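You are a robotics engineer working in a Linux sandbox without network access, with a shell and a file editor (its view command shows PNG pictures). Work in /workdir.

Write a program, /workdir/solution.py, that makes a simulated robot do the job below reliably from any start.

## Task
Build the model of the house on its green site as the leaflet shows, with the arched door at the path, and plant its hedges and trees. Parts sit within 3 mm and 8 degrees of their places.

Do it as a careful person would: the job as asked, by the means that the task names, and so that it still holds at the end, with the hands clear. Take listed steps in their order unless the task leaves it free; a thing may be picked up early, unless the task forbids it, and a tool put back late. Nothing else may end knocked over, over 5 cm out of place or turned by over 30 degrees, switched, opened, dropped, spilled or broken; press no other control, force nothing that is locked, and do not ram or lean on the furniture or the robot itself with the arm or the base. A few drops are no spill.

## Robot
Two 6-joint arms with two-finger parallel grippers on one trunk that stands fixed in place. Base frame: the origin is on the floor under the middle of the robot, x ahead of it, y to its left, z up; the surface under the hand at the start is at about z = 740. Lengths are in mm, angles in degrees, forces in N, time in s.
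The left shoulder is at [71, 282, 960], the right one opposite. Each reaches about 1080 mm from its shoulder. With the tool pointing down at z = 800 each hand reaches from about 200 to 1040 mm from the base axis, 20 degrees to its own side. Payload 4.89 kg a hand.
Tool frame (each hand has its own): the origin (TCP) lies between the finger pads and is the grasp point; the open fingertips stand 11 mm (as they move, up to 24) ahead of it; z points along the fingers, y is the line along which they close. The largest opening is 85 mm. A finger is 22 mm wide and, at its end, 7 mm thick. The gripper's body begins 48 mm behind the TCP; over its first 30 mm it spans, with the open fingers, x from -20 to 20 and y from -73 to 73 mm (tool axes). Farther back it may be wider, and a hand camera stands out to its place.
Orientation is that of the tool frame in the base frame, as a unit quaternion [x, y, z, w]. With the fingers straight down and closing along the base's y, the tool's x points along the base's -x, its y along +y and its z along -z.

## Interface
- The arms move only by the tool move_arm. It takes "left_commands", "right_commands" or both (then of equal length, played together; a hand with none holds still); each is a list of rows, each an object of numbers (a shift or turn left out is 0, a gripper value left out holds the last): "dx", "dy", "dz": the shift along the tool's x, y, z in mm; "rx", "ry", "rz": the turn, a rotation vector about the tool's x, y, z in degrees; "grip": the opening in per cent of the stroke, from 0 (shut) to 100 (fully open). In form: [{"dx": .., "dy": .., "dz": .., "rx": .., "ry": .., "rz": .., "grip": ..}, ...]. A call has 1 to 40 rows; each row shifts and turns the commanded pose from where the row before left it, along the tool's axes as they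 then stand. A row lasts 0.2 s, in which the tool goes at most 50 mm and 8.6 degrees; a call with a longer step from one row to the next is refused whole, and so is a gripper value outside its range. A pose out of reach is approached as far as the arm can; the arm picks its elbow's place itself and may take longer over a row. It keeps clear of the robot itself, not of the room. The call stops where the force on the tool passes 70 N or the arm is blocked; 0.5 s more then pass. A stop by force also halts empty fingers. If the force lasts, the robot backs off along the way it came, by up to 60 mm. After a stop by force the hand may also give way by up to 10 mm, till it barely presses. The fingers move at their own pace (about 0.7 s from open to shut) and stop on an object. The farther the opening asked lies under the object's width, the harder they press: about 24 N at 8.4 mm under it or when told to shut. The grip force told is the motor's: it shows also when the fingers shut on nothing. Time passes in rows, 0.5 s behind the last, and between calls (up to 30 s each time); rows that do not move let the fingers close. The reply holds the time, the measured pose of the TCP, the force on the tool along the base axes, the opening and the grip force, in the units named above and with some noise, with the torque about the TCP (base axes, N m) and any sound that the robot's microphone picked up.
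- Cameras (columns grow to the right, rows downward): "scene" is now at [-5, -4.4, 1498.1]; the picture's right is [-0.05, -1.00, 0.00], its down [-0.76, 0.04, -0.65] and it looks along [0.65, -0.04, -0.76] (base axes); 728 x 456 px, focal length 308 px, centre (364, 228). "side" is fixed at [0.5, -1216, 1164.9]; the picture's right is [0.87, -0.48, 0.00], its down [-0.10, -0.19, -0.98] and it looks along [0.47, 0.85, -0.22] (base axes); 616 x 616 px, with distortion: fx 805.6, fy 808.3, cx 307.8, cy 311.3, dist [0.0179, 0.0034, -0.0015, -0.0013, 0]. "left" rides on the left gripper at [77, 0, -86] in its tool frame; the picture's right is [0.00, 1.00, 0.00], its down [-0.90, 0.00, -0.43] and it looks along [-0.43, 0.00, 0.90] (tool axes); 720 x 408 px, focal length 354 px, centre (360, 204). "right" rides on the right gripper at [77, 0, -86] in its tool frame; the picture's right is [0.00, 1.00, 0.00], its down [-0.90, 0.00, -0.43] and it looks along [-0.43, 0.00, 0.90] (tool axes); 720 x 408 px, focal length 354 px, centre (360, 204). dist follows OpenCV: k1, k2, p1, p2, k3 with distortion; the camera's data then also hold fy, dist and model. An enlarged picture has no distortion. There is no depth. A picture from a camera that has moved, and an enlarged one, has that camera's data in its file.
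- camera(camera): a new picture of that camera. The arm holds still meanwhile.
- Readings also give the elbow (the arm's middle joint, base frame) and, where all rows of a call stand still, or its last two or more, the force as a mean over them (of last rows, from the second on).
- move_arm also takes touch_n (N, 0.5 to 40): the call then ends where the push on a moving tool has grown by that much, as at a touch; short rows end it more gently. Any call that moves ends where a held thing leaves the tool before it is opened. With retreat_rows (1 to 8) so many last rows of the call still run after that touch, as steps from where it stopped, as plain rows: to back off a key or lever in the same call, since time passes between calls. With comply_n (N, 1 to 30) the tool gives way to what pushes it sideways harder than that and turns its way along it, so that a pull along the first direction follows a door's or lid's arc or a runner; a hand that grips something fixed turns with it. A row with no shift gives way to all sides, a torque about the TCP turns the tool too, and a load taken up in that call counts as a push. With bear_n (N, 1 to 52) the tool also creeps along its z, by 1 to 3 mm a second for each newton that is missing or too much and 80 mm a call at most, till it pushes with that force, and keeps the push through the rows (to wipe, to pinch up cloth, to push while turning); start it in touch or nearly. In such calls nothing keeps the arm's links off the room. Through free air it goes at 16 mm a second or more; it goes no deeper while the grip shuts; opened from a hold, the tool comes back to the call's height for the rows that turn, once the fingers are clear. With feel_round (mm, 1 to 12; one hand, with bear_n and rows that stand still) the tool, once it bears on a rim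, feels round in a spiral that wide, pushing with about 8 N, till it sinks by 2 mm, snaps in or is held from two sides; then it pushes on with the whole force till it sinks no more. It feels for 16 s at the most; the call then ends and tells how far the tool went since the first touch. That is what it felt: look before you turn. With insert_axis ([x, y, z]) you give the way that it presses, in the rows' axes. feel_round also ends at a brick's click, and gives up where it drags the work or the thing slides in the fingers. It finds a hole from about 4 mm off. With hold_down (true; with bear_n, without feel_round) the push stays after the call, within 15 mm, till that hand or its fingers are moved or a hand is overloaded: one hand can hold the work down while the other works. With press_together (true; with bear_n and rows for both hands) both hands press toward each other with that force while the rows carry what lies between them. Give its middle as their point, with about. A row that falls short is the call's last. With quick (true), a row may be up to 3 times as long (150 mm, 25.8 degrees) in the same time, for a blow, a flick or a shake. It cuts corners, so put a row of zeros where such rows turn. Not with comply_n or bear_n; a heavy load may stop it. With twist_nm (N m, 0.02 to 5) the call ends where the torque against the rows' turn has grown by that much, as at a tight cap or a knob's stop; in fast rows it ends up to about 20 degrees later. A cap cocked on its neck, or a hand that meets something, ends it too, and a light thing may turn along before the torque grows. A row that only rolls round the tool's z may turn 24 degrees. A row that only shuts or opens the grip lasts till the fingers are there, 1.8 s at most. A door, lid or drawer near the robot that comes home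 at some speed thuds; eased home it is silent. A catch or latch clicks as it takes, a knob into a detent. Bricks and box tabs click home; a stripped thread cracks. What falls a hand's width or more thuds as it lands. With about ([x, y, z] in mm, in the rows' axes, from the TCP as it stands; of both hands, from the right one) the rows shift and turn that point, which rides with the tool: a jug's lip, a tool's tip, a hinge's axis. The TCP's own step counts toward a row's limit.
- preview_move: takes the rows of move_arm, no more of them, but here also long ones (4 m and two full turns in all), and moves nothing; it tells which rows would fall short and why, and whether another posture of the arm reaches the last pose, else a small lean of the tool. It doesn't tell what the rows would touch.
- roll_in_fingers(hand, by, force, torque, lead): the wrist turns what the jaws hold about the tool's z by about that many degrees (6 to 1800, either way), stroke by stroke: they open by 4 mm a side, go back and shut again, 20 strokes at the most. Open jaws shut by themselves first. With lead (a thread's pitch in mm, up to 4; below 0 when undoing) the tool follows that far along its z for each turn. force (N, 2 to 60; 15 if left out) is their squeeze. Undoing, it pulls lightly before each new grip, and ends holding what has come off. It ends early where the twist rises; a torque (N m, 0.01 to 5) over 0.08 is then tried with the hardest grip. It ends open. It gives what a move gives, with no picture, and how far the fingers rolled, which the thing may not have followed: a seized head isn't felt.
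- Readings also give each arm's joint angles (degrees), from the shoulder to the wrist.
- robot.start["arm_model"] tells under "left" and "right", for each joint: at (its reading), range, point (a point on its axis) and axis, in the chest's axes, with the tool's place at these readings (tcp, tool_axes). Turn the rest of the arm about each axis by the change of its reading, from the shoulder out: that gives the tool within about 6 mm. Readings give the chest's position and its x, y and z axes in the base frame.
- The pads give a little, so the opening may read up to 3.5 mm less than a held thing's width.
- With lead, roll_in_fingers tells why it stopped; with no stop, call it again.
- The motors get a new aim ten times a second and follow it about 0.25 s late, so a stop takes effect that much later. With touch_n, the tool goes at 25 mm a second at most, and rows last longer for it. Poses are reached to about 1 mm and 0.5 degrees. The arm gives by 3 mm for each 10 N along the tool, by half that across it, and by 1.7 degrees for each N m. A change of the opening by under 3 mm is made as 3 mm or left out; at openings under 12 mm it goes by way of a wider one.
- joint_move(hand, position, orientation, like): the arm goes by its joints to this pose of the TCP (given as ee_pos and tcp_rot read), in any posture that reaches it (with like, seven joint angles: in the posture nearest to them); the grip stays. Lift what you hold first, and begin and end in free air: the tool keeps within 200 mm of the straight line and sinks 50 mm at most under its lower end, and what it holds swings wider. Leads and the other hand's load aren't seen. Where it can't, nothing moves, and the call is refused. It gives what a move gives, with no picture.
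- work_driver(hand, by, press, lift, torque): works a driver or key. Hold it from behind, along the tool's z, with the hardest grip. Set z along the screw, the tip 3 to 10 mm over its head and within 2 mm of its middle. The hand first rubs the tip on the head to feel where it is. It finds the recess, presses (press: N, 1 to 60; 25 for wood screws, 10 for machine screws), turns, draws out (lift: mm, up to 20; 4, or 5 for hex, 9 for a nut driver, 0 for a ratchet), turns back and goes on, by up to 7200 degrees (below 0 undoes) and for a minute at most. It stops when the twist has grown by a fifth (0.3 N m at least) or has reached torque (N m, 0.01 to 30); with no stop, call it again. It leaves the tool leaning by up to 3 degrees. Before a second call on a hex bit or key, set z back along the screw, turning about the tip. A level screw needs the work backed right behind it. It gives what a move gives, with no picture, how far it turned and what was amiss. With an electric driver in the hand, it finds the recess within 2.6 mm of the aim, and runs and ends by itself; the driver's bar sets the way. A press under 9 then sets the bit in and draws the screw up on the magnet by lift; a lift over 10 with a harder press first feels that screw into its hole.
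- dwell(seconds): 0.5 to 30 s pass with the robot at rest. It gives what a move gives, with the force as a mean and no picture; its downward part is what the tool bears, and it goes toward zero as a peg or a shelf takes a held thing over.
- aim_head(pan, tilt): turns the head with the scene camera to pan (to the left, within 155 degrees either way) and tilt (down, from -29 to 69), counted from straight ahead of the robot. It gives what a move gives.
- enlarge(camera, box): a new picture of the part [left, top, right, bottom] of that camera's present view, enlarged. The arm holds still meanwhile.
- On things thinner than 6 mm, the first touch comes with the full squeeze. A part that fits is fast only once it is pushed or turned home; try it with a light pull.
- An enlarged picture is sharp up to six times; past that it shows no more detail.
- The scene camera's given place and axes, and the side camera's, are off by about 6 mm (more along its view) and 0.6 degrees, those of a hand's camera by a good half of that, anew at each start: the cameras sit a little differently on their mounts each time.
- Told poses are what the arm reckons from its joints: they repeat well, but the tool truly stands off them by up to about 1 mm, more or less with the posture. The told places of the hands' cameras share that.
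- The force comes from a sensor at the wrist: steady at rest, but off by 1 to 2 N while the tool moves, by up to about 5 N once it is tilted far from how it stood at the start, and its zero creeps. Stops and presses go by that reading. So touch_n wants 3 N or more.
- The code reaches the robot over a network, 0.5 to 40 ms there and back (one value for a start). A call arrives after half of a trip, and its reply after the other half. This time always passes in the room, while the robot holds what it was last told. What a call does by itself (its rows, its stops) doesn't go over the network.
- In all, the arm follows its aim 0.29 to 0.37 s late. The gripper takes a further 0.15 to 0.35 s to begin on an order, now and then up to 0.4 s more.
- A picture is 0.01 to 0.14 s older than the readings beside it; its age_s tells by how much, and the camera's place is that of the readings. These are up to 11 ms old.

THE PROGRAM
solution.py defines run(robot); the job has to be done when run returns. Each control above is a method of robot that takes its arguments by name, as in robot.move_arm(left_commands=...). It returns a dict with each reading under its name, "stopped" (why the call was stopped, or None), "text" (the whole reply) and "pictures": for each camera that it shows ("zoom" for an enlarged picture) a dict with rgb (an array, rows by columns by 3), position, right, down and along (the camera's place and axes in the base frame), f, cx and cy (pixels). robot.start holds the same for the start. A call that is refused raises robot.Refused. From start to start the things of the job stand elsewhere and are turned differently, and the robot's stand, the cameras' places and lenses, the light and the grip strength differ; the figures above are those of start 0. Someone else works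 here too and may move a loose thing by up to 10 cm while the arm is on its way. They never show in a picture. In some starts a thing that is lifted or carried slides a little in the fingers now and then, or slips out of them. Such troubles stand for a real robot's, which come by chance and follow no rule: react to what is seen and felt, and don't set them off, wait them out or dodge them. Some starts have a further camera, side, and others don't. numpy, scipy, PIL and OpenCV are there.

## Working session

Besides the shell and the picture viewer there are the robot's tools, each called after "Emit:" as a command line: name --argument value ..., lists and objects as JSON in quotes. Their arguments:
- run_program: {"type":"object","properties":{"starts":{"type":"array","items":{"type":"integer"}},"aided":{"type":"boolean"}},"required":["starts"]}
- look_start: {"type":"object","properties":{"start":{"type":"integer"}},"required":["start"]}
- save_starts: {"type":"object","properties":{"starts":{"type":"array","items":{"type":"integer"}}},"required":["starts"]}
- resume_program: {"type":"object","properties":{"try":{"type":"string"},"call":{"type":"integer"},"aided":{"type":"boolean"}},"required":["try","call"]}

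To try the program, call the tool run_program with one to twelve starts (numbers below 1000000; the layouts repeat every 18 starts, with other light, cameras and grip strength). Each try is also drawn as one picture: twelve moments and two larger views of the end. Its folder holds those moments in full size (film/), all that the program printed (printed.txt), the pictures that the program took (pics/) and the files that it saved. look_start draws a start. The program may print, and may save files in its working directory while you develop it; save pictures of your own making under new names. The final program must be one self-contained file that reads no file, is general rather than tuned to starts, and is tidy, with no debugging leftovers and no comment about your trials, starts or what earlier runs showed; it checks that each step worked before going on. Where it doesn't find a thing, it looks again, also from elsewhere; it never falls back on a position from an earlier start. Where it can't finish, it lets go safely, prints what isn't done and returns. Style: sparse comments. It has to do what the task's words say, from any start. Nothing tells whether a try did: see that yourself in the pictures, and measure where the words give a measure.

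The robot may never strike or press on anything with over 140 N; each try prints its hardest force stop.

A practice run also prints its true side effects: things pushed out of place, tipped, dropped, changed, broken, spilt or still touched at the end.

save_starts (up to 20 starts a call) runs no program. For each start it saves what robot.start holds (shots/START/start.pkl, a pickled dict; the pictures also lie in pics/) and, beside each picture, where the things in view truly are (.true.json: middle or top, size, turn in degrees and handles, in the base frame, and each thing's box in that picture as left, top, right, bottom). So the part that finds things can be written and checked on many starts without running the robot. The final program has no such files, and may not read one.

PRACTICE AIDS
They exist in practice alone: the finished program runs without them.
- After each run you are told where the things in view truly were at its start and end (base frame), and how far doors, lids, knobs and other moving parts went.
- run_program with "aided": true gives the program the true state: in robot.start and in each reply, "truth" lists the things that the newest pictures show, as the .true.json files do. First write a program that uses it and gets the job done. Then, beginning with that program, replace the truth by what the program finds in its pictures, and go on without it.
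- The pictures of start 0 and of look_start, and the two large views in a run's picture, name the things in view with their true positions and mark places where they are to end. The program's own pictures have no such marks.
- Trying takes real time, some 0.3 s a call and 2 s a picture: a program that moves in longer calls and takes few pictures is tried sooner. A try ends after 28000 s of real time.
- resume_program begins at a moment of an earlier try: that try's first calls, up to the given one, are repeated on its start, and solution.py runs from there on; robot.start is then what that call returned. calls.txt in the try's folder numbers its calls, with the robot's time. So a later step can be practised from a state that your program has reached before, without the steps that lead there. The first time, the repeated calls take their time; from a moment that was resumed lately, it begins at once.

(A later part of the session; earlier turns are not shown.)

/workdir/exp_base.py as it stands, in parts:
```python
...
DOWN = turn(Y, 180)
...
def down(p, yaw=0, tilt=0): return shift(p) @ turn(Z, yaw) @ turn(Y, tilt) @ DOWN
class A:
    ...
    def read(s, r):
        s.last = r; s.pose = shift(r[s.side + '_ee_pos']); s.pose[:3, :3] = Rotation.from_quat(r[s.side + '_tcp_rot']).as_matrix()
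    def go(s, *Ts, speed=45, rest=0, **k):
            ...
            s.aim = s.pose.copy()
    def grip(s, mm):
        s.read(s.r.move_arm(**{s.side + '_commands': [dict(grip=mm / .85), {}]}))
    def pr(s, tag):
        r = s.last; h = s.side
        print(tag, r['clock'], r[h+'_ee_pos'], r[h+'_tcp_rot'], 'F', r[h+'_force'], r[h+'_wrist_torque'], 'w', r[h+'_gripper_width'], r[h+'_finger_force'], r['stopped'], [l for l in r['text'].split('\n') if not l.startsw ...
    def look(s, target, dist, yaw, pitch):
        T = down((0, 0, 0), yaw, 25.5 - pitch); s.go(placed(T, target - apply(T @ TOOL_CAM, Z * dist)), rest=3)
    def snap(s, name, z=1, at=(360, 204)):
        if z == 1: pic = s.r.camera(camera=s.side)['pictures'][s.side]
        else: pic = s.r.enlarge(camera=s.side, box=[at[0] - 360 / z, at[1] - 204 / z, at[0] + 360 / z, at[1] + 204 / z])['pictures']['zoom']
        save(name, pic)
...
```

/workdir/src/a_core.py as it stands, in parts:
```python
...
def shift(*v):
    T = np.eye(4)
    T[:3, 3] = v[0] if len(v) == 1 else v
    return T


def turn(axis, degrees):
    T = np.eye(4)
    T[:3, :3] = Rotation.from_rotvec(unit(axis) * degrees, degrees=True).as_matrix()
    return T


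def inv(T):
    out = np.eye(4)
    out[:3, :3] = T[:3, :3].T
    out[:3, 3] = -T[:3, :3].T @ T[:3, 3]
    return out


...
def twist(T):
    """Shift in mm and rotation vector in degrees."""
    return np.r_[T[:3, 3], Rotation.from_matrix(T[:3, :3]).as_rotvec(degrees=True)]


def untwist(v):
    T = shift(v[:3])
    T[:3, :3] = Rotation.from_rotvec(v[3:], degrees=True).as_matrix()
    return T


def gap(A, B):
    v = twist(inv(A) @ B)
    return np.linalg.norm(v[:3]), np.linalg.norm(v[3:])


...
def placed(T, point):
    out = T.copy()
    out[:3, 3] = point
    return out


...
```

View /workdir/v/a.png

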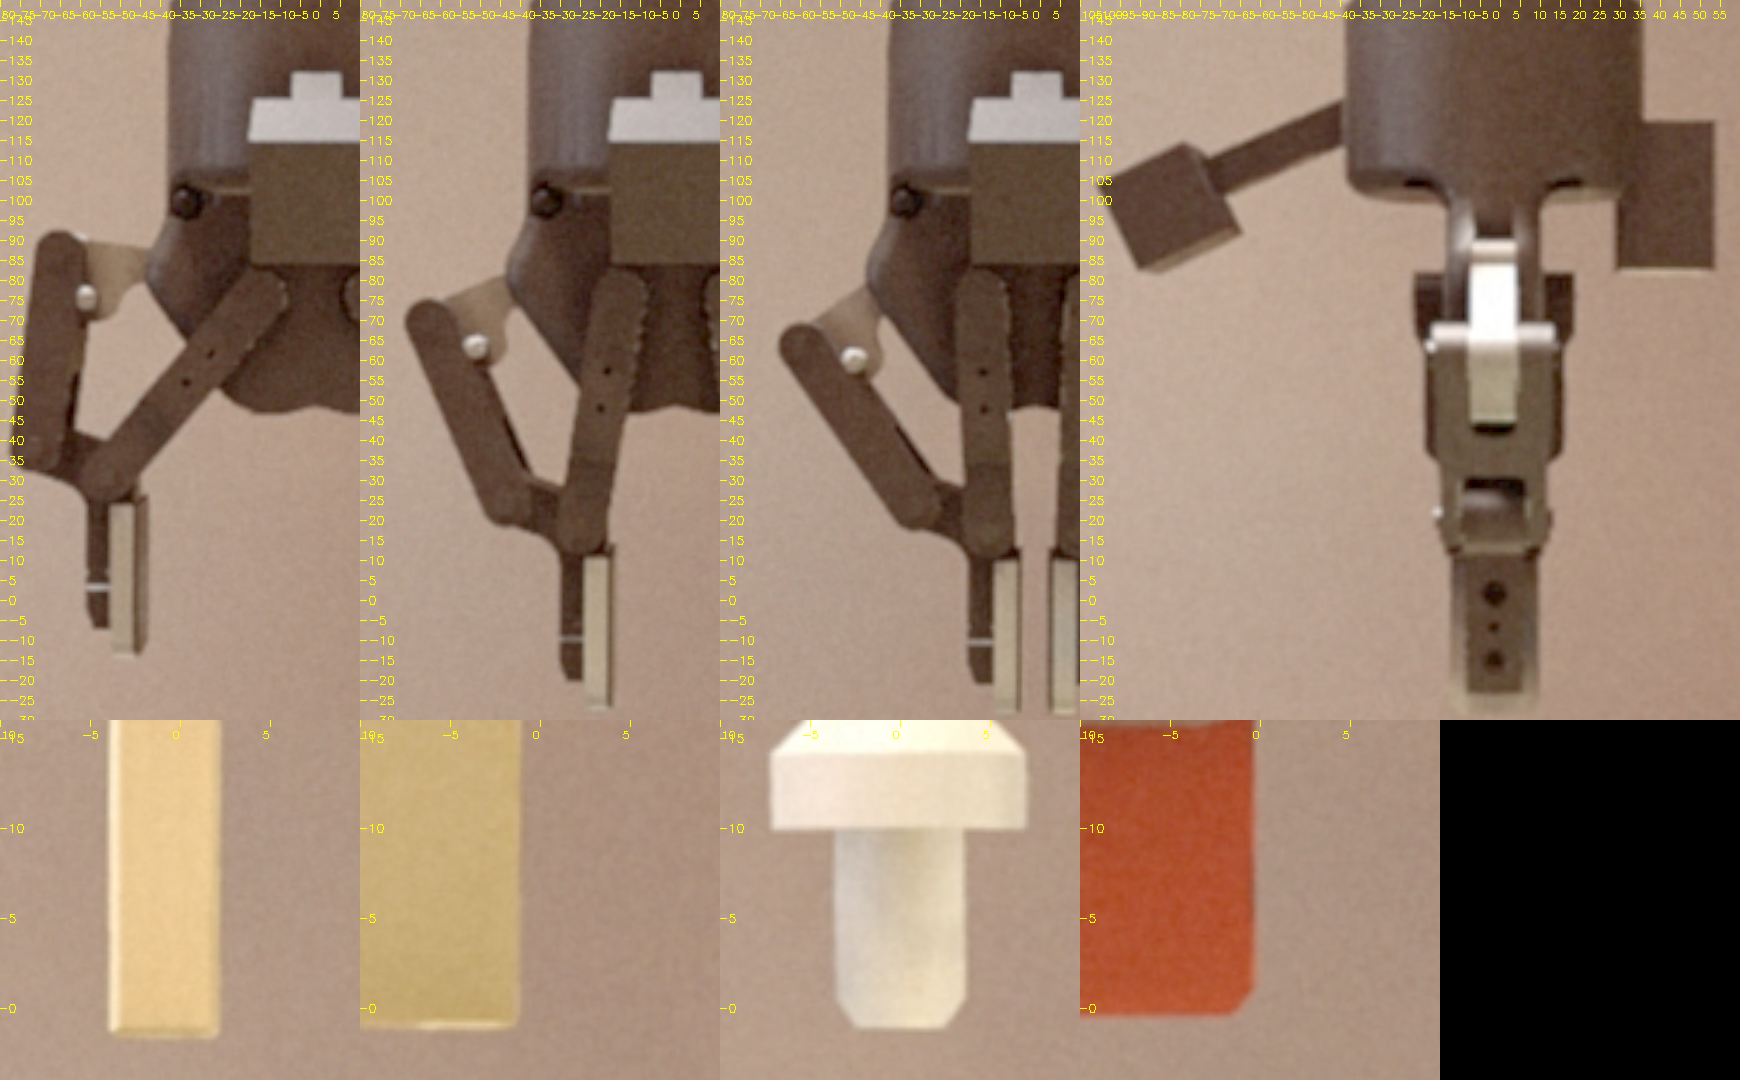

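```bash
cd /workdir; python3 - <<'EOF'
s=open('exp_base.py').read()
s=s.replace("""    def grip(s, mm):""","""    def exact(s, T, n=2):
        s.go(T, rest=2)
        for _ in range(n):
            d, a = gap(s.pose, T)
            if d > .6 or a > .3:
                s.aim = s.pose.copy(); s.go(T, rest=2)
    def grip(s, mm):""").replace("r['stopped'], [l for l in r['text'].split('\\n') if not l.startswith(('left_','right_','clock','chest','head','left j','right j'))]","[l[:getattr(s,'cut',30)] for l in r['text'].split('\\n') if not l.startswith(('left_','right_','clock','chest','head','left j','right j'))]")
open('exp_base.py','w').write(s)
EOF
cat src/a_core.py exp_base.py > solution.py; cat >> solution.py <<'EOF'
def run(robot):
    L, R = A(robot, 'left'), A(robot, 'right')
    R.go(down((500, -450, 1050)))
    L.grip(25); L.exact(down((591, 334, 860), -90)); L.exact(down((591, 334, 818), -90)); L.grip(0); L.pr('shut')
    L.go(down((591, 334, 930), -90), speed=20)
    L.go(down((700, -68, 930), 0)); L.exact(down((700, -68, 842), 0))
    L.snap('hover', 1); L.snap('hover3', 3, (360, 150))
    for dx in (0, -0.7, .7):
      for dy in np.arange(-1.2, 1.3, .4):
        L.go(down((700 + dx + 2, -68 + dy + 2, 842))); L.go(down((700 + dx, -68 + dy, 841)), rest=1)
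        L.go(down((700 + dx, -68 + dy, 826)), speed=2, touch_n=6); L.pr(f'{dx} {dy:.1f}')
        z = L.pose[2, 3]
        L.go(placed(L.aim, L.aim[:3, 3] + Z * (842 - z)), speed=8); L.exact(down((700, -68, 843)))
    L.cut = 300
    for dx, dy, w in ((0, 1.5, 3), (1.5, 0, 3), (-1, -1, 2), (2, -2, 4)):
        L.exact(down((700 + dx, -68 + dy, 840))); L.go(down((700 + dx, -68 + dy, 826)), speed=2, touch_n=4); L.pr(f'touch {dx} {dy}')
        L.read(robot.move_arm(left_commands=[{}, {}], bear_n=10, feel_round=w)); L.pr('feel'); L.aim = L.pose.copy()
        L.go(placed(L.aim, L.aim[:3, 3] + Z * 12), speed=8); L.exact(down((700, -68, 843)))
    L.exact(down((700, -68, 840))); L.go(down((700, -68, 826)), speed=2, touch_n=4)
    L.read(robot.move_arm(left_commands=[{}, {}], bear_n=10, feel_round=3)); L.pr('feel'); L.aim = L.pose.copy()
    L.grip(16); L.go(down((700, -68, 930)))
EOF
```

```text
(no output)
```

Emit:
run_program --starts '[1]' --aided true

```text
start 1: the program ran to its end; ended at 316 s after 190 calls; force stops 0; side effects: none; picture: runs/009_start1/film.png
truly, at the start (base frame, mm): arched wall middle [763.0, 192.0, 788.0], turned -90.0 degrees; stone wall middle [720.0, 192.0, 788.0], turned -90.0 degrees; long slatted wall middle [677.0, 192.0, 782.0], turned -90.0 degrees; long slatted wall middle [634.0, 192.0, 782.0], turned -90.0 degrees; short white wall middle [763.0, 334.0, 788.0], turned -90.0 degrees; tall glazed wall middle [720.0, 334.0, 788.0], turned -90.0 degrees; short slatted wall middle [677.0, 334.0, 782.0], turned -90.0 degrees; low glazed wall middle [634.0, 334.0, 782.0], turned -90.0 degrees; partition middle [591.0, 334.0, 784.0], turned -90.0 degrees; staircase middle [456.0, 336.0, 779.0], turned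 -136.0 degrees; porch column middle [515.0, 356.0, 790.0], turned -90.0 degrees; porch column middle [515.0, 304.0, 790.0], turned -90.0 degrees; canopy floor middle [703.0, -322.0, 777.0], turned -90.0 degrees; flat roof middle [530.0, -322.0, 768.0], turned -90.0 degrees; chimney middle [565.0, 235.0, 774.0], turned -90.0 degrees; hedge middle [481.0, -30.0, 764.0], turned 6.0 degrees
truly, at the end (base frame, mm): arched wall middle [763.0, 192.0, 788.0], turned -90.0 degrees; stone wall middle [720.0, 192.0, 788.0], turned -90.0 degrees; long slatted wall middle [677.0, 192.0, 782.0], turned -90.0 degrees; long slatted wall middle [634.0, 192.0, 782.0], turned -90.0 degrees; short white wall middle [763.0, 334.0, 788.0], turned -90.0 degrees; tall glazed wall middle [720.0, 334.0, 788.0], turned -90.0 degrees; short slatted wall middle [677.0, 334.0, 782.0], turned -90.0 degrees; low glazed wall middle [634.0, 334.0, 782.0], turned -90.0 degrees; partition middle [698.0, -67.0, 798.0], turned 0.0 degrees; staircase middle [456.0, 336.0, 779.0], turned -136.0 degrees; porch column middle [515.0, 356.0, 790.0], turned -90.0 degrees; porch column middle [515.0, 304.0, 790.0], turned -90.0 degrees; canopy floor middle [703.0, -322.0, 777.0], turned -90.0 degrees; flat roof middle [530.0, -322.0, 768.0], turned -90.0 degrees; chimney middle [565.0, 235.0, 774.0], turned -90.0 degrees; hedge middle [481.0, -30.0, 764.0], turned 6.0 degrees
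ed in row 6 (left hand): ']
0.7 1.2 188.9 [701.5, -67.1, 837.1] [-0.001, 1.0, -0.001, 0.0] F [-0.9, 0.5, 0.2] [-0.09, -0.1, 0.02] w 5.9 20.0 ['stopped in row 6 (left hand): ']
touch 0 1.5 196.3 [700.3, -66.3, 837.4] [-0.001, 1.0, 0.004, 0.0] F [-0.5, 0.0, 1.2] [0.01, -0.07, 0.02] w 5.9 20.0 ["stopped in row 5 (left hand): the force on the tool changed by as much as was asked; the commanded pose now lies on the row's line, as far along as the tool got"]
feel 213.6 [697.9, -67.7, 830.6] [-0.001, 1.0, 0.001, 0.017] F [2.0, -1.5, 3.8] [-0.1, -0.3, 0.0] w 5.9 19.5 ['the left tool went since the first touch: [-2.4, -1.3, -6.6]']
touch 1.5 0 224.2 [701.2, -68.1, 832.0] [0.0, 1.0, -0.002, -0.003] F [-0.4, 0.3, 0.9] [-0.04, -0.07, 0.02] w 5.9 19.2 ["stopped in row 7 (left hand): the force on the tool changed by as much as was asked; the commanded pose now lies on the row's line, as far along as the tool got"]
feel 241.4 [696.8, -66.6, 827.9] [0.003, 1.0, -0.009, 0.002] F [-0.5, -2.2, 1.2] [-0.1, -0.07, 0.07] w 5.9 19.7 ['the left tool went since the first touch: [-4.5, 1.5, -3.9]', 'stopped in row 2 (left hand): it sank and bears again, or is held from two sides; the commanded pose is now the measured one']
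touch -1 -1 251.2 [698.9, -68.6, 828.2] [-0.001, 1.0, 0.002, 0.001] F [-0.6, 0.7, 1.0] [-0.07, -0.1, 0.02] w 5.9 19.4 ["stopped in row 8 (left hand): the force on the tool changed by as much as was asked; the commanded pose now lies on the row's line, as far along as the tool got"]
feel 268.5 [698.3, -68.2, 827.3] [0.001, 1.0, -0.001, 0.003] F [2.9, -0.8, 7.3] [-0.13, -0.16, 0.04] w 5.9 20.0 ['the left tool went since the first touch: [-0.7, 0.5, -0.6]']
SHORT [698.3 -68.2 839.3] [696.5 -67.8 834.8] clock: 269.6
touch 2 -2 278.9 [701.3, -70.1, 835.3] [-0.003, 1.0, 0.004, -0.002] F [-0.3, -0.1, 1.1] [-0.02, -0.08, 0.03] w 5.9 19.6 ["stopped in row 6 (left hand): the force on the tool changed by as much as was asked; the commanded pose now lies on the row's line, as far along as the tool got"]
feel 286.1 [699.1, -68.5, 827.3] [-0.007, 1.0, 0.003, 0.002] F [-0.2, 0.3, 1.0] [-0.03, -0.02, 0.02] w 5.9 20.0 ['the left tool went since the first touch: [-2.7, 1.7, -7.7]', 'stopped in row 2 (left hand): it sank and bears again, or is held from two sides; the commanded pose is now the measured one']
feel 313.2 [695.6, -68.1, 823.4] [0.003, 1.0, 0.004, 0.001] F [-2.5, -0.8, 5.6] [-0.02, 0.21, 0.07] w 5.9 20.0 ['the left tool went since the first touch: [-4.6, 0.7, -3.7]']
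```

```bash
cd /workdir; cut -c1-430 runs/009_start1/printed.txt
```

```text
shut 13.0 [590.7, 334.0, 818.3] [0.709, 0.705, -0.002, 0.001] F [0.1, 0.2, -0.1] [-0.02, 0.01, 0.01] w 5.9 19.7 []
0 -1.2 24.6 [700.2, -68.8, 835.6] [-0.001, 1.0, 0.002, 0.0] F [-0.1, 0.1, -0.4] [0.04, -0.01, -0.01] w 5.9 19.7 ['stopped in row 6 (left hand): ']
0 -0.8 33.0 [700.1, -68.5, 835.9] [0.002, 1.0, -0.001, 0.001] F [0.2, 0.2, -0.5] [0.0, 0.03, -0.01] w 5.9 19.5 ['stopped in row 6 (left hand): ']
0 -0.4 42.0 [700.1, -68.3, 829.6] [-0.003, 1.0, 0.0, -0.002] F [0.0, 0.1, 0.6] [0.03, -0.05, 0.0] w 5.9 19.7 ['stopped in row 8 (left hand): ']
0 0.0 48.9 [699.6, -68.2, 829.5] [0.002, 1.0, -0.001, 0.001] F [-0.2, 0.0, 0.9] [0.01, -0.05, 0.02] w 5.9 19.4 ['stopped in row 8 (left hand): ']
0 0.4 58.3 [700.0, -68.1, 829.6] [0.002, 1.0, -0.001, 0.001] F [-0.3, 0.0, 0.5] [-0.01, -0.08, 0.03] w 5.9 20.1 ['stopped in row 8 (left hand): ']
0 0.8 66.9 [700.8, -67.4, 836.6] [0.003, 1.0, -0.003, 0.001] F [-0.8, 0.0, 1.4] [0.0, -0.02, 0.02] w 5.9 19.7 ['stopped in row 6 (left hand): ']
0 1.2 74.1 [700.4, -67.9, 836.1] [0.0, 1.0, 0.0, -0.001] F [-0.7, 0.0, 1.0] [-0.02, -0.07, 0.01] w 5.9 19.6 ['stopped in row 6 (left hand): ']
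-0.7 -1.2 82.6 [699.7, -68.9, 835.5] [0.0, 1.0, 0.0, -0.001] F [-0.2, 0.8, -0.4] [0.0, -0.04, -0.02] w 5.9 19.8 ['stopped in row 7 (left hand): ']
-0.7 -0.8 91.8 [700.0, -68.4, 829.5] [0.0, 1.0, 0.0, 0.0] F [-0.4, 0.7, 1.1] [-0.08, -0.11, 0.0] w 5.9 19.8 ['stopped in row 8 (left hand): ']
-0.7 -0.4 97.8 [699.9, -68.7, 835.4] [0.0, 1.0, 0.0, 0.001] F [0.5, 0.3, -0.9] [-0.02, -0.14, 0.02] w 5.9 20.5 ['stopped in row 6 (left hand): ']
-0.7 0.0 105.5 [699.5, -68.0, 829.4] [0.0, 1.0, -0.001, 0.003] F [-1.4, 1.2, 5.6] [-0.06, -0.04, 0.02] w 5.9 19.3 []
-0.7 0.4 113.7 [699.5, -67.6, 829.2] [0.0, 1.0, -0.001, 0.003] F [-0.3, 0.3, 1.1] [-0.06, -0.16, 0.02] w 5.9 19.7 ['stopped in row 8 (left hand): ']
-0.7 0.8 123.0 [699.6, -67.4, 829.5] [0.0, 1.0, -0.002, -0.001] F [-0.8, 0.0, 0.2] [-0.05, -0.13, 0.02] w 5.9 19.6 ['stopped in row 8 (left hand): ']
-0.7 1.2 131.9 [699.3, -67.2, 836.2] [-0.001, 1.0, -0.003, 0.002] F [0.1, -0.5, 0.3] [-0.04, -0.15, 0.02] w 5.9 19.7 ['stopped in row 6 (left hand): ']
0.7 -1.2 141.0 [700.0, -68.8, 829.3] [0.0, 1.0, 0.002, -0.001] F [-0.6, 0.6, 1.4] [-0.03, -0.14, 0.01] w 5.9 19.2 ['stopped in row 8 (left hand): ']
0.7 -0.8 149.6 [700.9, -68.8, 836.6] [-0.001, 1.0, 0.003, 0.001] F [-1.0, 0.2, 0.7] [-0.04, -0.09, 0.01] w 5.9 19.8 ['stopped in row 6 (left hand): ']
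0.7 -0.4 157.9 [700.4, -68.5, 836.4] [-0.001, 1.0, 0.003, 0.001] F [-0.6, -0.2, 0.7] [0.02, -0.05, 0.02] w 5.9 19.2 ['stopped in row 6 (left hand): ']
0.7 0.0 166.3 [700.3, -68.2, 835.6] [0.003, 1.0, 0.0, -0.003] F [-0.4, 0.1, -0.4] [-0.01, -0.06, 0.02] w 5.9 19.4 ['stopped in row 6 (left hand): ']
0.7 0.4 174.7 [700.4, -67.8, 836.3] [-0.001, 1.0, -0.001, -0.001] F [-0.6, 0.1, 0.7] [-0.05, 0.0, 0.01] w 5.9 19.5 ['stopped in row 6 (left hand): ']
0.7 0.8 183.1 [700.2, -67.0, 837.4] [-0.001, 1.0, 0.003, 0.0] F [-0.3, 0.0, 1.1] [-0.03, -0.08, 0.02] w 5.9 19.4 ['stopped in row 6 (left hand): ']
0.7 1.2 188.9 [701.5, -67.1, 837.1] [-0.001, 1.0, -0.001, 0.0] F [-0.9, 0.5, 0.2] [-0.09, -0.1, 0.02] w 5.9 20.0 ['stopped in row 6 (left hand): ']
touch 0 1.5 196.3 [700.3, -66.3, 837.4] [-0.001, 1.0, 0.004, 0.0] F [-0.5, 0.0, 1.2] [0.01, -0.07, 0.02] w 5.9 20.0 ["stopped in row 5 (left hand): the force on the tool changed by as much as was asked; the commanded pose now lies on the row's line, as far along as the tool got"]
feel 213.6 [697.9, -67.7, 830.6] [-0.001, 1.0, 0.001, 0.017] F [2.0, -1.5, 3.8] [-0.1, -0.3, 0.0] w 5.9 19.5 ['the left tool went since the first touch: [-2.4, -1.3, -6.6]']
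touch 1.5 0 224.2 [701.2, -68.1, 832.0] [0.0, 1.0, -0.002, -0.003] F [-0.4, 0.3, 0.9] [-0.04, -0.07, 0.02] w 5.9 19.2 ["stopped in row 7 (left hand): the force on the tool changed by as much as was asked; the commanded pose now lies on the row's line, as far along as the tool got"]
feel 241.4 [696.8, -66.6, 827.9] [0.003, 1.0, -0.009, 0.002] F [-0.5, -2.2, 1.2] [-0.1, -0.07, 0.07] w 5.9 19.7 ['the left tool went since the first touch: [-4.5, 1.5, -3.9]', 'stopped in row 2 (left hand): it sank and bears again, or is held from two sides; the commanded pose is now the measured one']
touch -1 -1 251.2 [698.9, -68.6, 828.2] [-0.001, 1.0, 0.002, 0.001] F [-0.6, 0.7, 1.0] [-0.07, -0.1, 0.02] w 5.9 19.4 ["stopped in row 8 (left hand): the force on the tool changed by as much as was asked; the commanded pose now lies on the row's line, as far along as the tool got"]
feel 268.5 [698.3, -68.2, 827.3] [0.001, 1.0, -0.001, 0.003] F [2.9, -0.8, 7.3] [-0.13, -0.16, 0.04] w 5.9 20.0 ['the left tool went since the first touch: [-0.7, 0.5, -0.6]']
SHORT [698.3 -68.2 839.3] [696.5 -67.8 834.8] clock: 269.6
touch 2 -2 278.9 [701.3, -70.1, 835.3] [-0.003, 1.0, 0.004, -0.002] F [-0.3, -0.1, 1.1] [-0.02, -0.08, 0.03] w 5.9 19.6 ["stopped in row 6 (left hand): the force on the tool changed by as much as was asked; the commanded pose now lies on the row's line, as far along as the tool got"]
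feel 286.1 [699.1, -68.5, 827.3] [-0.007, 1.0, 0.003, 0.002] F [-0.2, 0.3, 1.0] [-0.03, -0.02, 0.02] w 5.9 20.0 ['the left tool went since the first touch: [-2.7, 1.7, -7.7]', 'stopped in row 2 (left hand): it sank and bears again, or is held from two sides; the commanded pose is now the measured one']
feel 313.2 [695.6, -68.1, 823.4] [0.003, 1.0, 0.004, 0.001] F [-2.5, -0.8, 5.6] [-0.02, 0.21, 0.07] w 5.9 20.0 ['the left tool went since the first touch: [-4.6, 0.7, -3.7]']
```

```bash
cd /workdir; cat src/a_core.py exp_base.py > solution.py; cat >> solution.py <<'EOF'
def cornered(G, size, signs, depth, o, e, k, rise=4.5, roll=5):
    c = np.array([signs[0] * size[0] / 2, signs[1] * size[1] / 2, 0])
    pitch = np.degrees(rise / size[0])
    return G @ shift(c + [-signs[0] * o, -signs[1] * o, depth - e]) @ turn(Y, signs[0] * pitch * k) @ turn(X, -signs[1] * roll * k) @ shift(-c)
def run(robot):
    L, R = A(robot, 'left'), A(robot, 'right')
    H = np.array([560, 60, 1010.])
    R.go(down((500, -400, 1050)))
    R.look(H, 220, 90, 90)
    for name, x, y, h in (('arched', 763, 192, 66), ('stone', 720, 192, 66), ('slat', 677, 192, 54), ('white', 763, 334, 66), ('tall', 720, 334, 66), ('sslat', 677, 334, 54), ('low', 634, 334, 54), ('part', 591, 334, 58)):
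        z = 755 + h + 15
        L.grip(22); L.go(down((x, y, 930), -90)); L.exact(down((x, y, 860), -90)); L.exact(down((x, y, z), -90)); L.grip(0)
        L.go(down((x, y, 930), -90), speed=20)
        L.go(down(H + [0, 0, 45], 0)); L.exact(down(H + [0, 0, 45], 0)); R.snap(name + '_a', 2)
        if name in ('arched', 'stone', 'slat', 'tall'):
            L.go(down(H + [0, 0, 45], -90), down(H + [0, 0, 45], -179), rest=2); R.snap(name + '_b', 2)
        L.go(down((x, y, 930), -90))
        put(L, shift(x, y, 755) @ turn(Z, -90), shift(0, 0, h + 15) @ DOWN, (140 if y < 200 else 60 if name == 'part' else 95, 6), (1, 1), name)
        L.grip(20); L.go(down((x, y, 930), -90))
    R.go(down((500, -450, 1050)))
    L.grip(22); L.exact(down((720, 192, 860), -90)); L.exact(down((720, 192, 816), -90)); L.grip(0); L.go(down((720, 192, 930), -90), speed=20)
    hold = shift(0, 0, 61) @ DOWN
    G = shift(751, -50, 767) @ turn(Z, -90)
    L.go(G @ shift(0, 0, 90) @ hold)
    for e in [(0, 0, 0, 0), (.8, .8, 0, 0), (-.8, .8, 0, 0), (.8, -.8, 0, 0), (-.8, -.8, 0, 0), (0, 0, .7, 0), (0, 0, -.7, 0), (0, 0, 0, .6), (0, 0, 0, -.6), (0, 1.3, 0, 0), (0, -1.3, 0, 0), (1.3, 0, 0, 0), (-1.3, 0, 0, 0), (0, 0, 0, 0)]:
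        put(L, G @ shift(e[:3]) @ turn(Z, e[3]), hold, (140, 6), (1, 1), str(e), True)
        L.aim = L.pose.copy(); T = L.aim
        L.go(shift(0, 0, 12) @ T, speed=4)
    put(L, G, hold, (140, 6), (1, 1), 'last'); L.grip(16); L.go(shift(0, 0, 80) @ L.aim)
def put(L, G, hold, size, signs, tag, verbose=False):
    f = lambda o, e, k: cornered(G, size, signs, 7, o, e, k) @ hold
    L.exact(f(1.2, -8, 1)); L.exact(f(1.2, -2.5, 1)); out = []
    F0 = np.array(L.last['left_force'])
    for step in ((1.2, 1.5, 1), (-.8, 1.8, 1), (-.6, 3, 0), (0, 4, 0)):
        v = gap(L.aim, f(*step))
        L.go(*[L.aim @ untwist(twist(inv(L.aim) @ f(*step)) * (i + 1) / 5) for i in range(5)], rest=2)
        out.append((np.array(L.last['left_force']) - F0).round(1).tolist())
    L.go(f(0, 10, 0), speed=1, touch_n=5)
    print(tag, out, twist(inv(G) @ L.pose @ inv(hold)).round(1).tolist())
EOF
```

```text
(no output)
```

Emit:
run_program --starts '[1]' --aided true

```text
start 1: the program ran to its end; ended at 632 s after 380 calls; force stops 0; side effects: none; picture: runs/010_start1/film.png
truly, at the start (base frame, mm): arched wall middle [763.0, 192.0, 788.0], turned -90.0 degrees; stone wall middle [720.0, 192.0, 788.0], turned -90.0 degrees; long slatted wall middle [677.0, 192.0, 782.0], turned -90.0 degrees; long slatted wall middle [634.0, 192.0, 782.0], turned -90.0 degrees; short white wall middle [763.0, 334.0, 788.0], turned -90.0 degrees; tall glazed wall middle [720.0, 334.0, 788.0], turned -90.0 degrees; short slatted wall middle [677.0, 334.0, 782.0], turned -90.0 degrees; low glazed wall middle [634.0, 334.0, 782.0], turned -90.0 degrees; partition middle [591.0, 334.0, 784.0], turned -90.0 degrees; staircase middle [456.0, 336.0, 779.0], turned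 -136.0 degrees; porch column middle [515.0, 356.0, 790.0], turned -90.0 degrees; porch column middle [515.0, 304.0, 790.0], turned -90.0 degrees; canopy floor middle [703.0, -322.0, 777.0], turned -90.0 degrees; flat roof middle [530.0, -322.0, 768.0], turned -90.0 degrees; chimney middle [565.0, 235.0, 774.0], turned -90.0 degrees; hedge middle [481.0, -30.0, 764.0], turned 6.0 degrees
truly, at the end (base frame, mm): arched wall middle [593.0, -19.0, 777.0], turned -126.0 degrees; stone wall middle [751.0, -51.0, 803.0], turned -90.0 degrees; long slatted wall middle [524.0, 103.0, 766.0], turned 96.0 degrees; long slatted wall middle [631.0, 192.0, 782.0], turned -90.0 degrees; short white wall middle [763.0, 334.0, 788.0], turned -90.0 degrees; tall glazed wall middle [720.0, 334.0, 788.0], turned -90.0 degrees; short slatted wall middle [677.0, 334.0, 782.0], turned -90.0 degrees; low glazed wall middle [634.0, 334.0, 782.0], turned -90.0 degrees; partition middle [591.0, 334.0, 784.0], turned -90.0 degrees; staircase middle [456.0, 336.0, 779.0], turned -136.0 degrees; porch column middle [515.0, 356.0, 790.0], turned -90.0 degrees; porch column middle [515.0, 304.0, 790.0], turned -90.0 degrees; canopy floor middle [703.0, -322.0, 777.0], turned -90.0 degrees; flat roof middle [530.0, -322.0, 768.0], turned -90.0 degrees; chimney middle [565.0, 235.0, 774.0], turned -90.0 degrees; hedge middle [481.0, -30.0, 764.0], turned 6.0 degrees
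.8, 0.2, -3.1, -0.2, 0.3, -0.0]
SHORT [763. 334. 930.] [762.4 333.9 917.4] clock: 160.1
white [[0.2, 0.2, -0.1], [0.5, -0.2, 0.0], [-0.5, 0.0, 0.2], [-0.1, 0.0, 0.8]] [-0.2, 1.3, 3.2, 0.1, 0.1, 0.2]
tall [[-0.1, 0.4, -0.2], [-0.9, 1.9, 0.8], [-0.3, 0.2, 0.5], [-0.8, -0.1, 0.3]] [0.1, 1.1, 0.0, 0.2, -0.1, 0.2]
sslat [[0.8, 0.1, 0.6], [-1.0, 1.4, 0.1], [0.1, -0.5, 0.7], [0.5, -0.5, 0.2]] [0.6, 0.6, 0.1, -0.0, -0.2, -0.2]
low [[-1.4, -1.5, 2.1], [-1.9, 1.1, -0.6], [-0.7, -0.5, -0.9], [-1.0, -0.5, -0.8]] [-0.5, 0.1, 3.2, -0.3, 0.2, -0.2]
part [[0.7, 0.2, 0.8], [-0.6, 2.4, 0.3], [0.5, 0.7, -0.5], [0.4, 0.6, -0.4]] [-0.2, 0.6, -0.8, -0.0, 0.0, 0.2]
(0, 0, 0, 0) [[-0.3, -0.1, 0.0], [-1.2, 1.8, 1.2], [-1.5, 2.1, 4.3], [-1.1, 2.7, 4.4]] [-1.0, 0.6, 2.3, 0.2, 0.0, 0.1]
(0.8, 0.8, 0, 0) [[-0.7, 0.0, 0.4], [-0.8, -0.3, 0.2], [-1.9, 0.3, 0.1], [-1.3, 0.5, 1.9]] [0.1, -0.5, 2.6, -0.4, -0.2, -0.2]
(-0.8, 0.8, 0, 0) [[0.5, 0.0, 0.3], [-0.4, -0.1, -0.2], [-3.0, -0.2, 0.5], [-1.6, -0.5, 0.0]] [-0.3, -0.2, 2.1, 0.0, 0.0, -0.0]
(0.8, -0.8, 0, 0) [[0.2, 0.1, 0.7], [0.3, -0.2, 0.3], [0.9, 0.4, 0.2], [0.1, 0.2, 1.4]] [0.4, 0.7, 2.6, -0.1, -0.1, 0.1]
(-0.8, -0.8, 0, 0) [[0.2, 0.0, 2.0], [-0.4, 0.1, 0.4], [-0.3, 0.0, 0.5], [-0.3, -0.4, 0.8]] [0.2, 0.7, 2.8, 0.2, 0.0, -0.0]
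(0, 0, 0.7, 0) [[-0.3, -0.1, 0.3], [0.0, -0.3, 0.1], [-0.2, -0.1, -0.1], [-0.5, -0.4, 0.2]] [0.6, 0.4, 2.2, 0.2, 0.0, 0.2]
(0, 0, -0.7, 0) [[0.2, 0.1, 2.6], [-0.3, 0.3, 0.0], [-0.3, 0.0, 0.0], [0.2, -0.7, 0.8]] [-0.9, -0.1, 2.9, -0.2, 0.1, -0.0]
(0, 0, 0, 0.6) [[-0.6, -0.1, 0.0], [-0.5, -0.3, 0.2], [-0.1, -0.2, -0.2], [-0.4, -0.4, 0.2]] [0.5, 0.2, 2.6, -0.2, -0.1, -0.3]
(0, 0, 0, -0.6) [[-0.1, 0.1, -0.4], [-0.7, 0.4, -0.1], [-0.5, 0.3, -1.2], [-0.6, 0.4, 1.3]] [-0.5, -0.1, 2.6, -0.2, -0.0, -0.0]
(0, 1.3, 0, 0) [[0.5, -0.5, 0.0], [-1.6, 0.4, 0.7], [-3.8, -0.7, 0.1], [-2.1, -1.1, -0.2]] [0.2, -0.7, 2.6, -0.5, -0.2, -0.0]
(0, -1.3, 0, 0) [[-0.9, -0.1, 0.4], [-0.4, 0.0, 0.4], [1.7, 0.1, 0.0], [2.3, -0.1, 1.1]] [0.3, 1.1, 2.5, 0.3, -0.3, -0.2]
(1.3, 0, 0, 0) [[-0.4, -0.1, -0.1], [-0.3, 0.4, -0.4], [-1.1, -0.2, -0.9], [-0.9, -0.1, 0.3]] [-0.3, 0.8, 3.0, 0.2, -0.1, 0.2]
(-1.3, 0, 0, 0) [[0.2, 0.2, 0.1], [-0.3, 0.4, 0.5], [0.1, 0.2, -0.2], [0.5, 0.1, 0.0]] [0.4, -0.2, 2.2, -0.1, 0.1, 0.2]
(0, 0, 0, 0) [[0.1, -0.1, 0.7], [-0.2, 0.0, 0.0], [-0.4, 0.4, -0.8], [-0.4, 0.4, 0.9]] [0.7, 0.4, 2.8, 0.2, -0.1, -0.2]
last [[0.3, -0.2, 0.7], [-0.3, 0.0, -0.4], [-0.4, -0.6, -0.8], [-0.5, 0.0, -0.2]] [-0.0, 0.4, 2.8, -0.0, 0.0, 0.3]
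```

```bash
cd /workdir; cut -c1-430 runs/010_start1/printed.txt
```

```text
SHORT [ 560.   60. 1055.] [677.9 137.  982.4] clock: 22.8
arched [[-0.6, -1.1, 0.2], [-0.2, -0.6, -0.3], [0.2, -0.5, -0.2], [-0.2, -0.5, 0.3]] [0.2, 1.1, -3.1, -0.1, 0.1, -0.0]
stone [[0.2, 0.2, 0.4], [-0.6, 1.0, 0.4], [-0.8, -0.1, 0.1], [-0.1, 0.1, 0.3]] [0.6, 0.8, 0.3, -0.2, -0.3, -0.2]
slat [[-0.3, -0.6, -0.2], [-0.4, -0.5, -0.2], [-0.4, -0.6, -0.2], [-0.5, -0.6, 0.2]] [-0.8, 0.2, -3.1, -0.2, 0.3, -0.0]
SHORT [763. 334. 930.] [762.4 333.9 917.4] clock: 160.1
white [[0.2, 0.2, -0.1], [0.5, -0.2, 0.0], [-0.5, 0.0, 0.2], [-0.1, 0.0, 0.8]] [-0.2, 1.3, 3.2, 0.1, 0.1, 0.2]
tall [[-0.1, 0.4, -0.2], [-0.9, 1.9, 0.8], [-0.3, 0.2, 0.5], [-0.8, -0.1, 0.3]] [0.1, 1.1, 0.0, 0.2, -0.1, 0.2]
sslat [[0.8, 0.1, 0.6], [-1.0, 1.4, 0.1], [0.1, -0.5, 0.7], [0.5, -0.5, 0.2]] [0.6, 0.6, 0.1, -0.0, -0.2, -0.2]
low [[-1.4, -1.5, 2.1], [-1.9, 1.1, -0.6], [-0.7, -0.5, -0.9], [-1.0, -0.5, -0.8]] [-0.5, 0.1, 3.2, -0.3, 0.2, -0.2]
part [[0.7, 0.2, 0.8], [-0.6, 2.4, 0.3], [0.5, 0.7, -0.5], [0.4, 0.6, -0.4]] [-0.2, 0.6, -0.8, -0.0, 0.0, 0.2]
(0, 0, 0, 0) [[-0.3, -0.1, 0.0], [-1.2, 1.8, 1.2], [-1.5, 2.1, 4.3], [-1.1, 2.7, 4.4]] [-1.0, 0.6, 2.3, 0.2, 0.0, 0.1]
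(0.8, 0.8, 0, 0) [[-0.7, 0.0, 0.4], [-0.8, -0.3, 0.2], [-1.9, 0.3, 0.1], [-1.3, 0.5, 1.9]] [0.1, -0.5, 2.6, -0.4, -0.2, -0.2]
(-0.8, 0.8, 0, 0) [[0.5, 0.0, 0.3], [-0.4, -0.1, -0.2], [-3.0, -0.2, 0.5], [-1.6, -0.5, 0.0]] [-0.3, -0.2, 2.1, 0.0, 0.0, -0.0]
(0.8, -0.8, 0, 0) [[0.2, 0.1, 0.7], [0.3, -0.2, 0.3], [0.9, 0.4, 0.2], [0.1, 0.2, 1.4]] [0.4, 0.7, 2.6, -0.1, -0.1, 0.1]
(-0.8, -0.8, 0, 0) [[0.2, 0.0, 2.0], [-0.4, 0.1, 0.4], [-0.3, 0.0, 0.5], [-0.3, -0.4, 0.8]] [0.2, 0.7, 2.8, 0.2, 0.0, -0.0]
(0, 0, 0.7, 0) [[-0.3, -0.1, 0.3], [0.0, -0.3, 0.1], [-0.2, -0.1, -0.1], [-0.5, -0.4, 0.2]] [0.6, 0.4, 2.2, 0.2, 0.0, 0.2]
(0, 0, -0.7, 0) [[0.2, 0.1, 2.6], [-0.3, 0.3, 0.0], [-0.3, 0.0, 0.0], [0.2, -0.7, 0.8]] [-0.9, -0.1, 2.9, -0.2, 0.1, -0.0]
(0, 0, 0, 0.6) [[-0.6, -0.1, 0.0], [-0.5, -0.3, 0.2], [-0.1, -0.2, -0.2], [-0.4, -0.4, 0.2]] [0.5, 0.2, 2.6, -0.2, -0.1, -0.3]
(0, 0, 0, -0.6) [[-0.1, 0.1, -0.4], [-0.7, 0.4, -0.1], [-0.5, 0.3, -1.2], [-0.6, 0.4, 1.3]] [-0.5, -0.1, 2.6, -0.2, -0.0, -0.0]
(0, 1.3, 0, 0) [[0.5, -0.5, 0.0], [-1.6, 0.4, 0.7], [-3.8, -0.7, 0.1], [-2.1, -1.1, -0.2]] [0.2, -0.7, 2.6, -0.5, -0.2, -0.0]
(0, -1.3, 0, 0) [[-0.9, -0.1, 0.4], [-0.4, 0.0, 0.4], [1.7, 0.1, 0.0], [2.3, -0.1, 1.1]] [0.3, 1.1, 2.5, 0.3, -0.3, -0.2]
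(1.3, 0, 0, 0) [[-0.4, -0.1, -0.1], [-0.3, 0.4, -0.4], [-1.1, -0.2, -0.9], [-0.9, -0.1, 0.3]] [-0.3, 0.8, 3.0, 0.2, -0.1, 0.2]
(-1.3, 0, 0, 0) [[0.2, 0.2, 0.1], [-0.3, 0.4, 0.5], [0.1, 0.2, -0.2], [0.5, 0.1, 0.0]] [0.4, -0.2, 2.2, -0.1, 0.1, 0.2]
(0, 0, 0, 0) [[0.1, -0.1, 0.7], [-0.2, 0.0, 0.0], [-0.4, 0.4, -0.8], [-0.4, 0.4, 0.9]] [0.7, 0.4, 2.8, 0.2, -0.1, -0.2]
last [[0.3, -0.2, 0.7], [-0.3, 0.0, -0.4], [-0.4, -0.6, -0.8], [-0.5, 0.0, -0.2]] [-0.0, 0.4, 2.8, -0.0, 0.0, 0.3]
```

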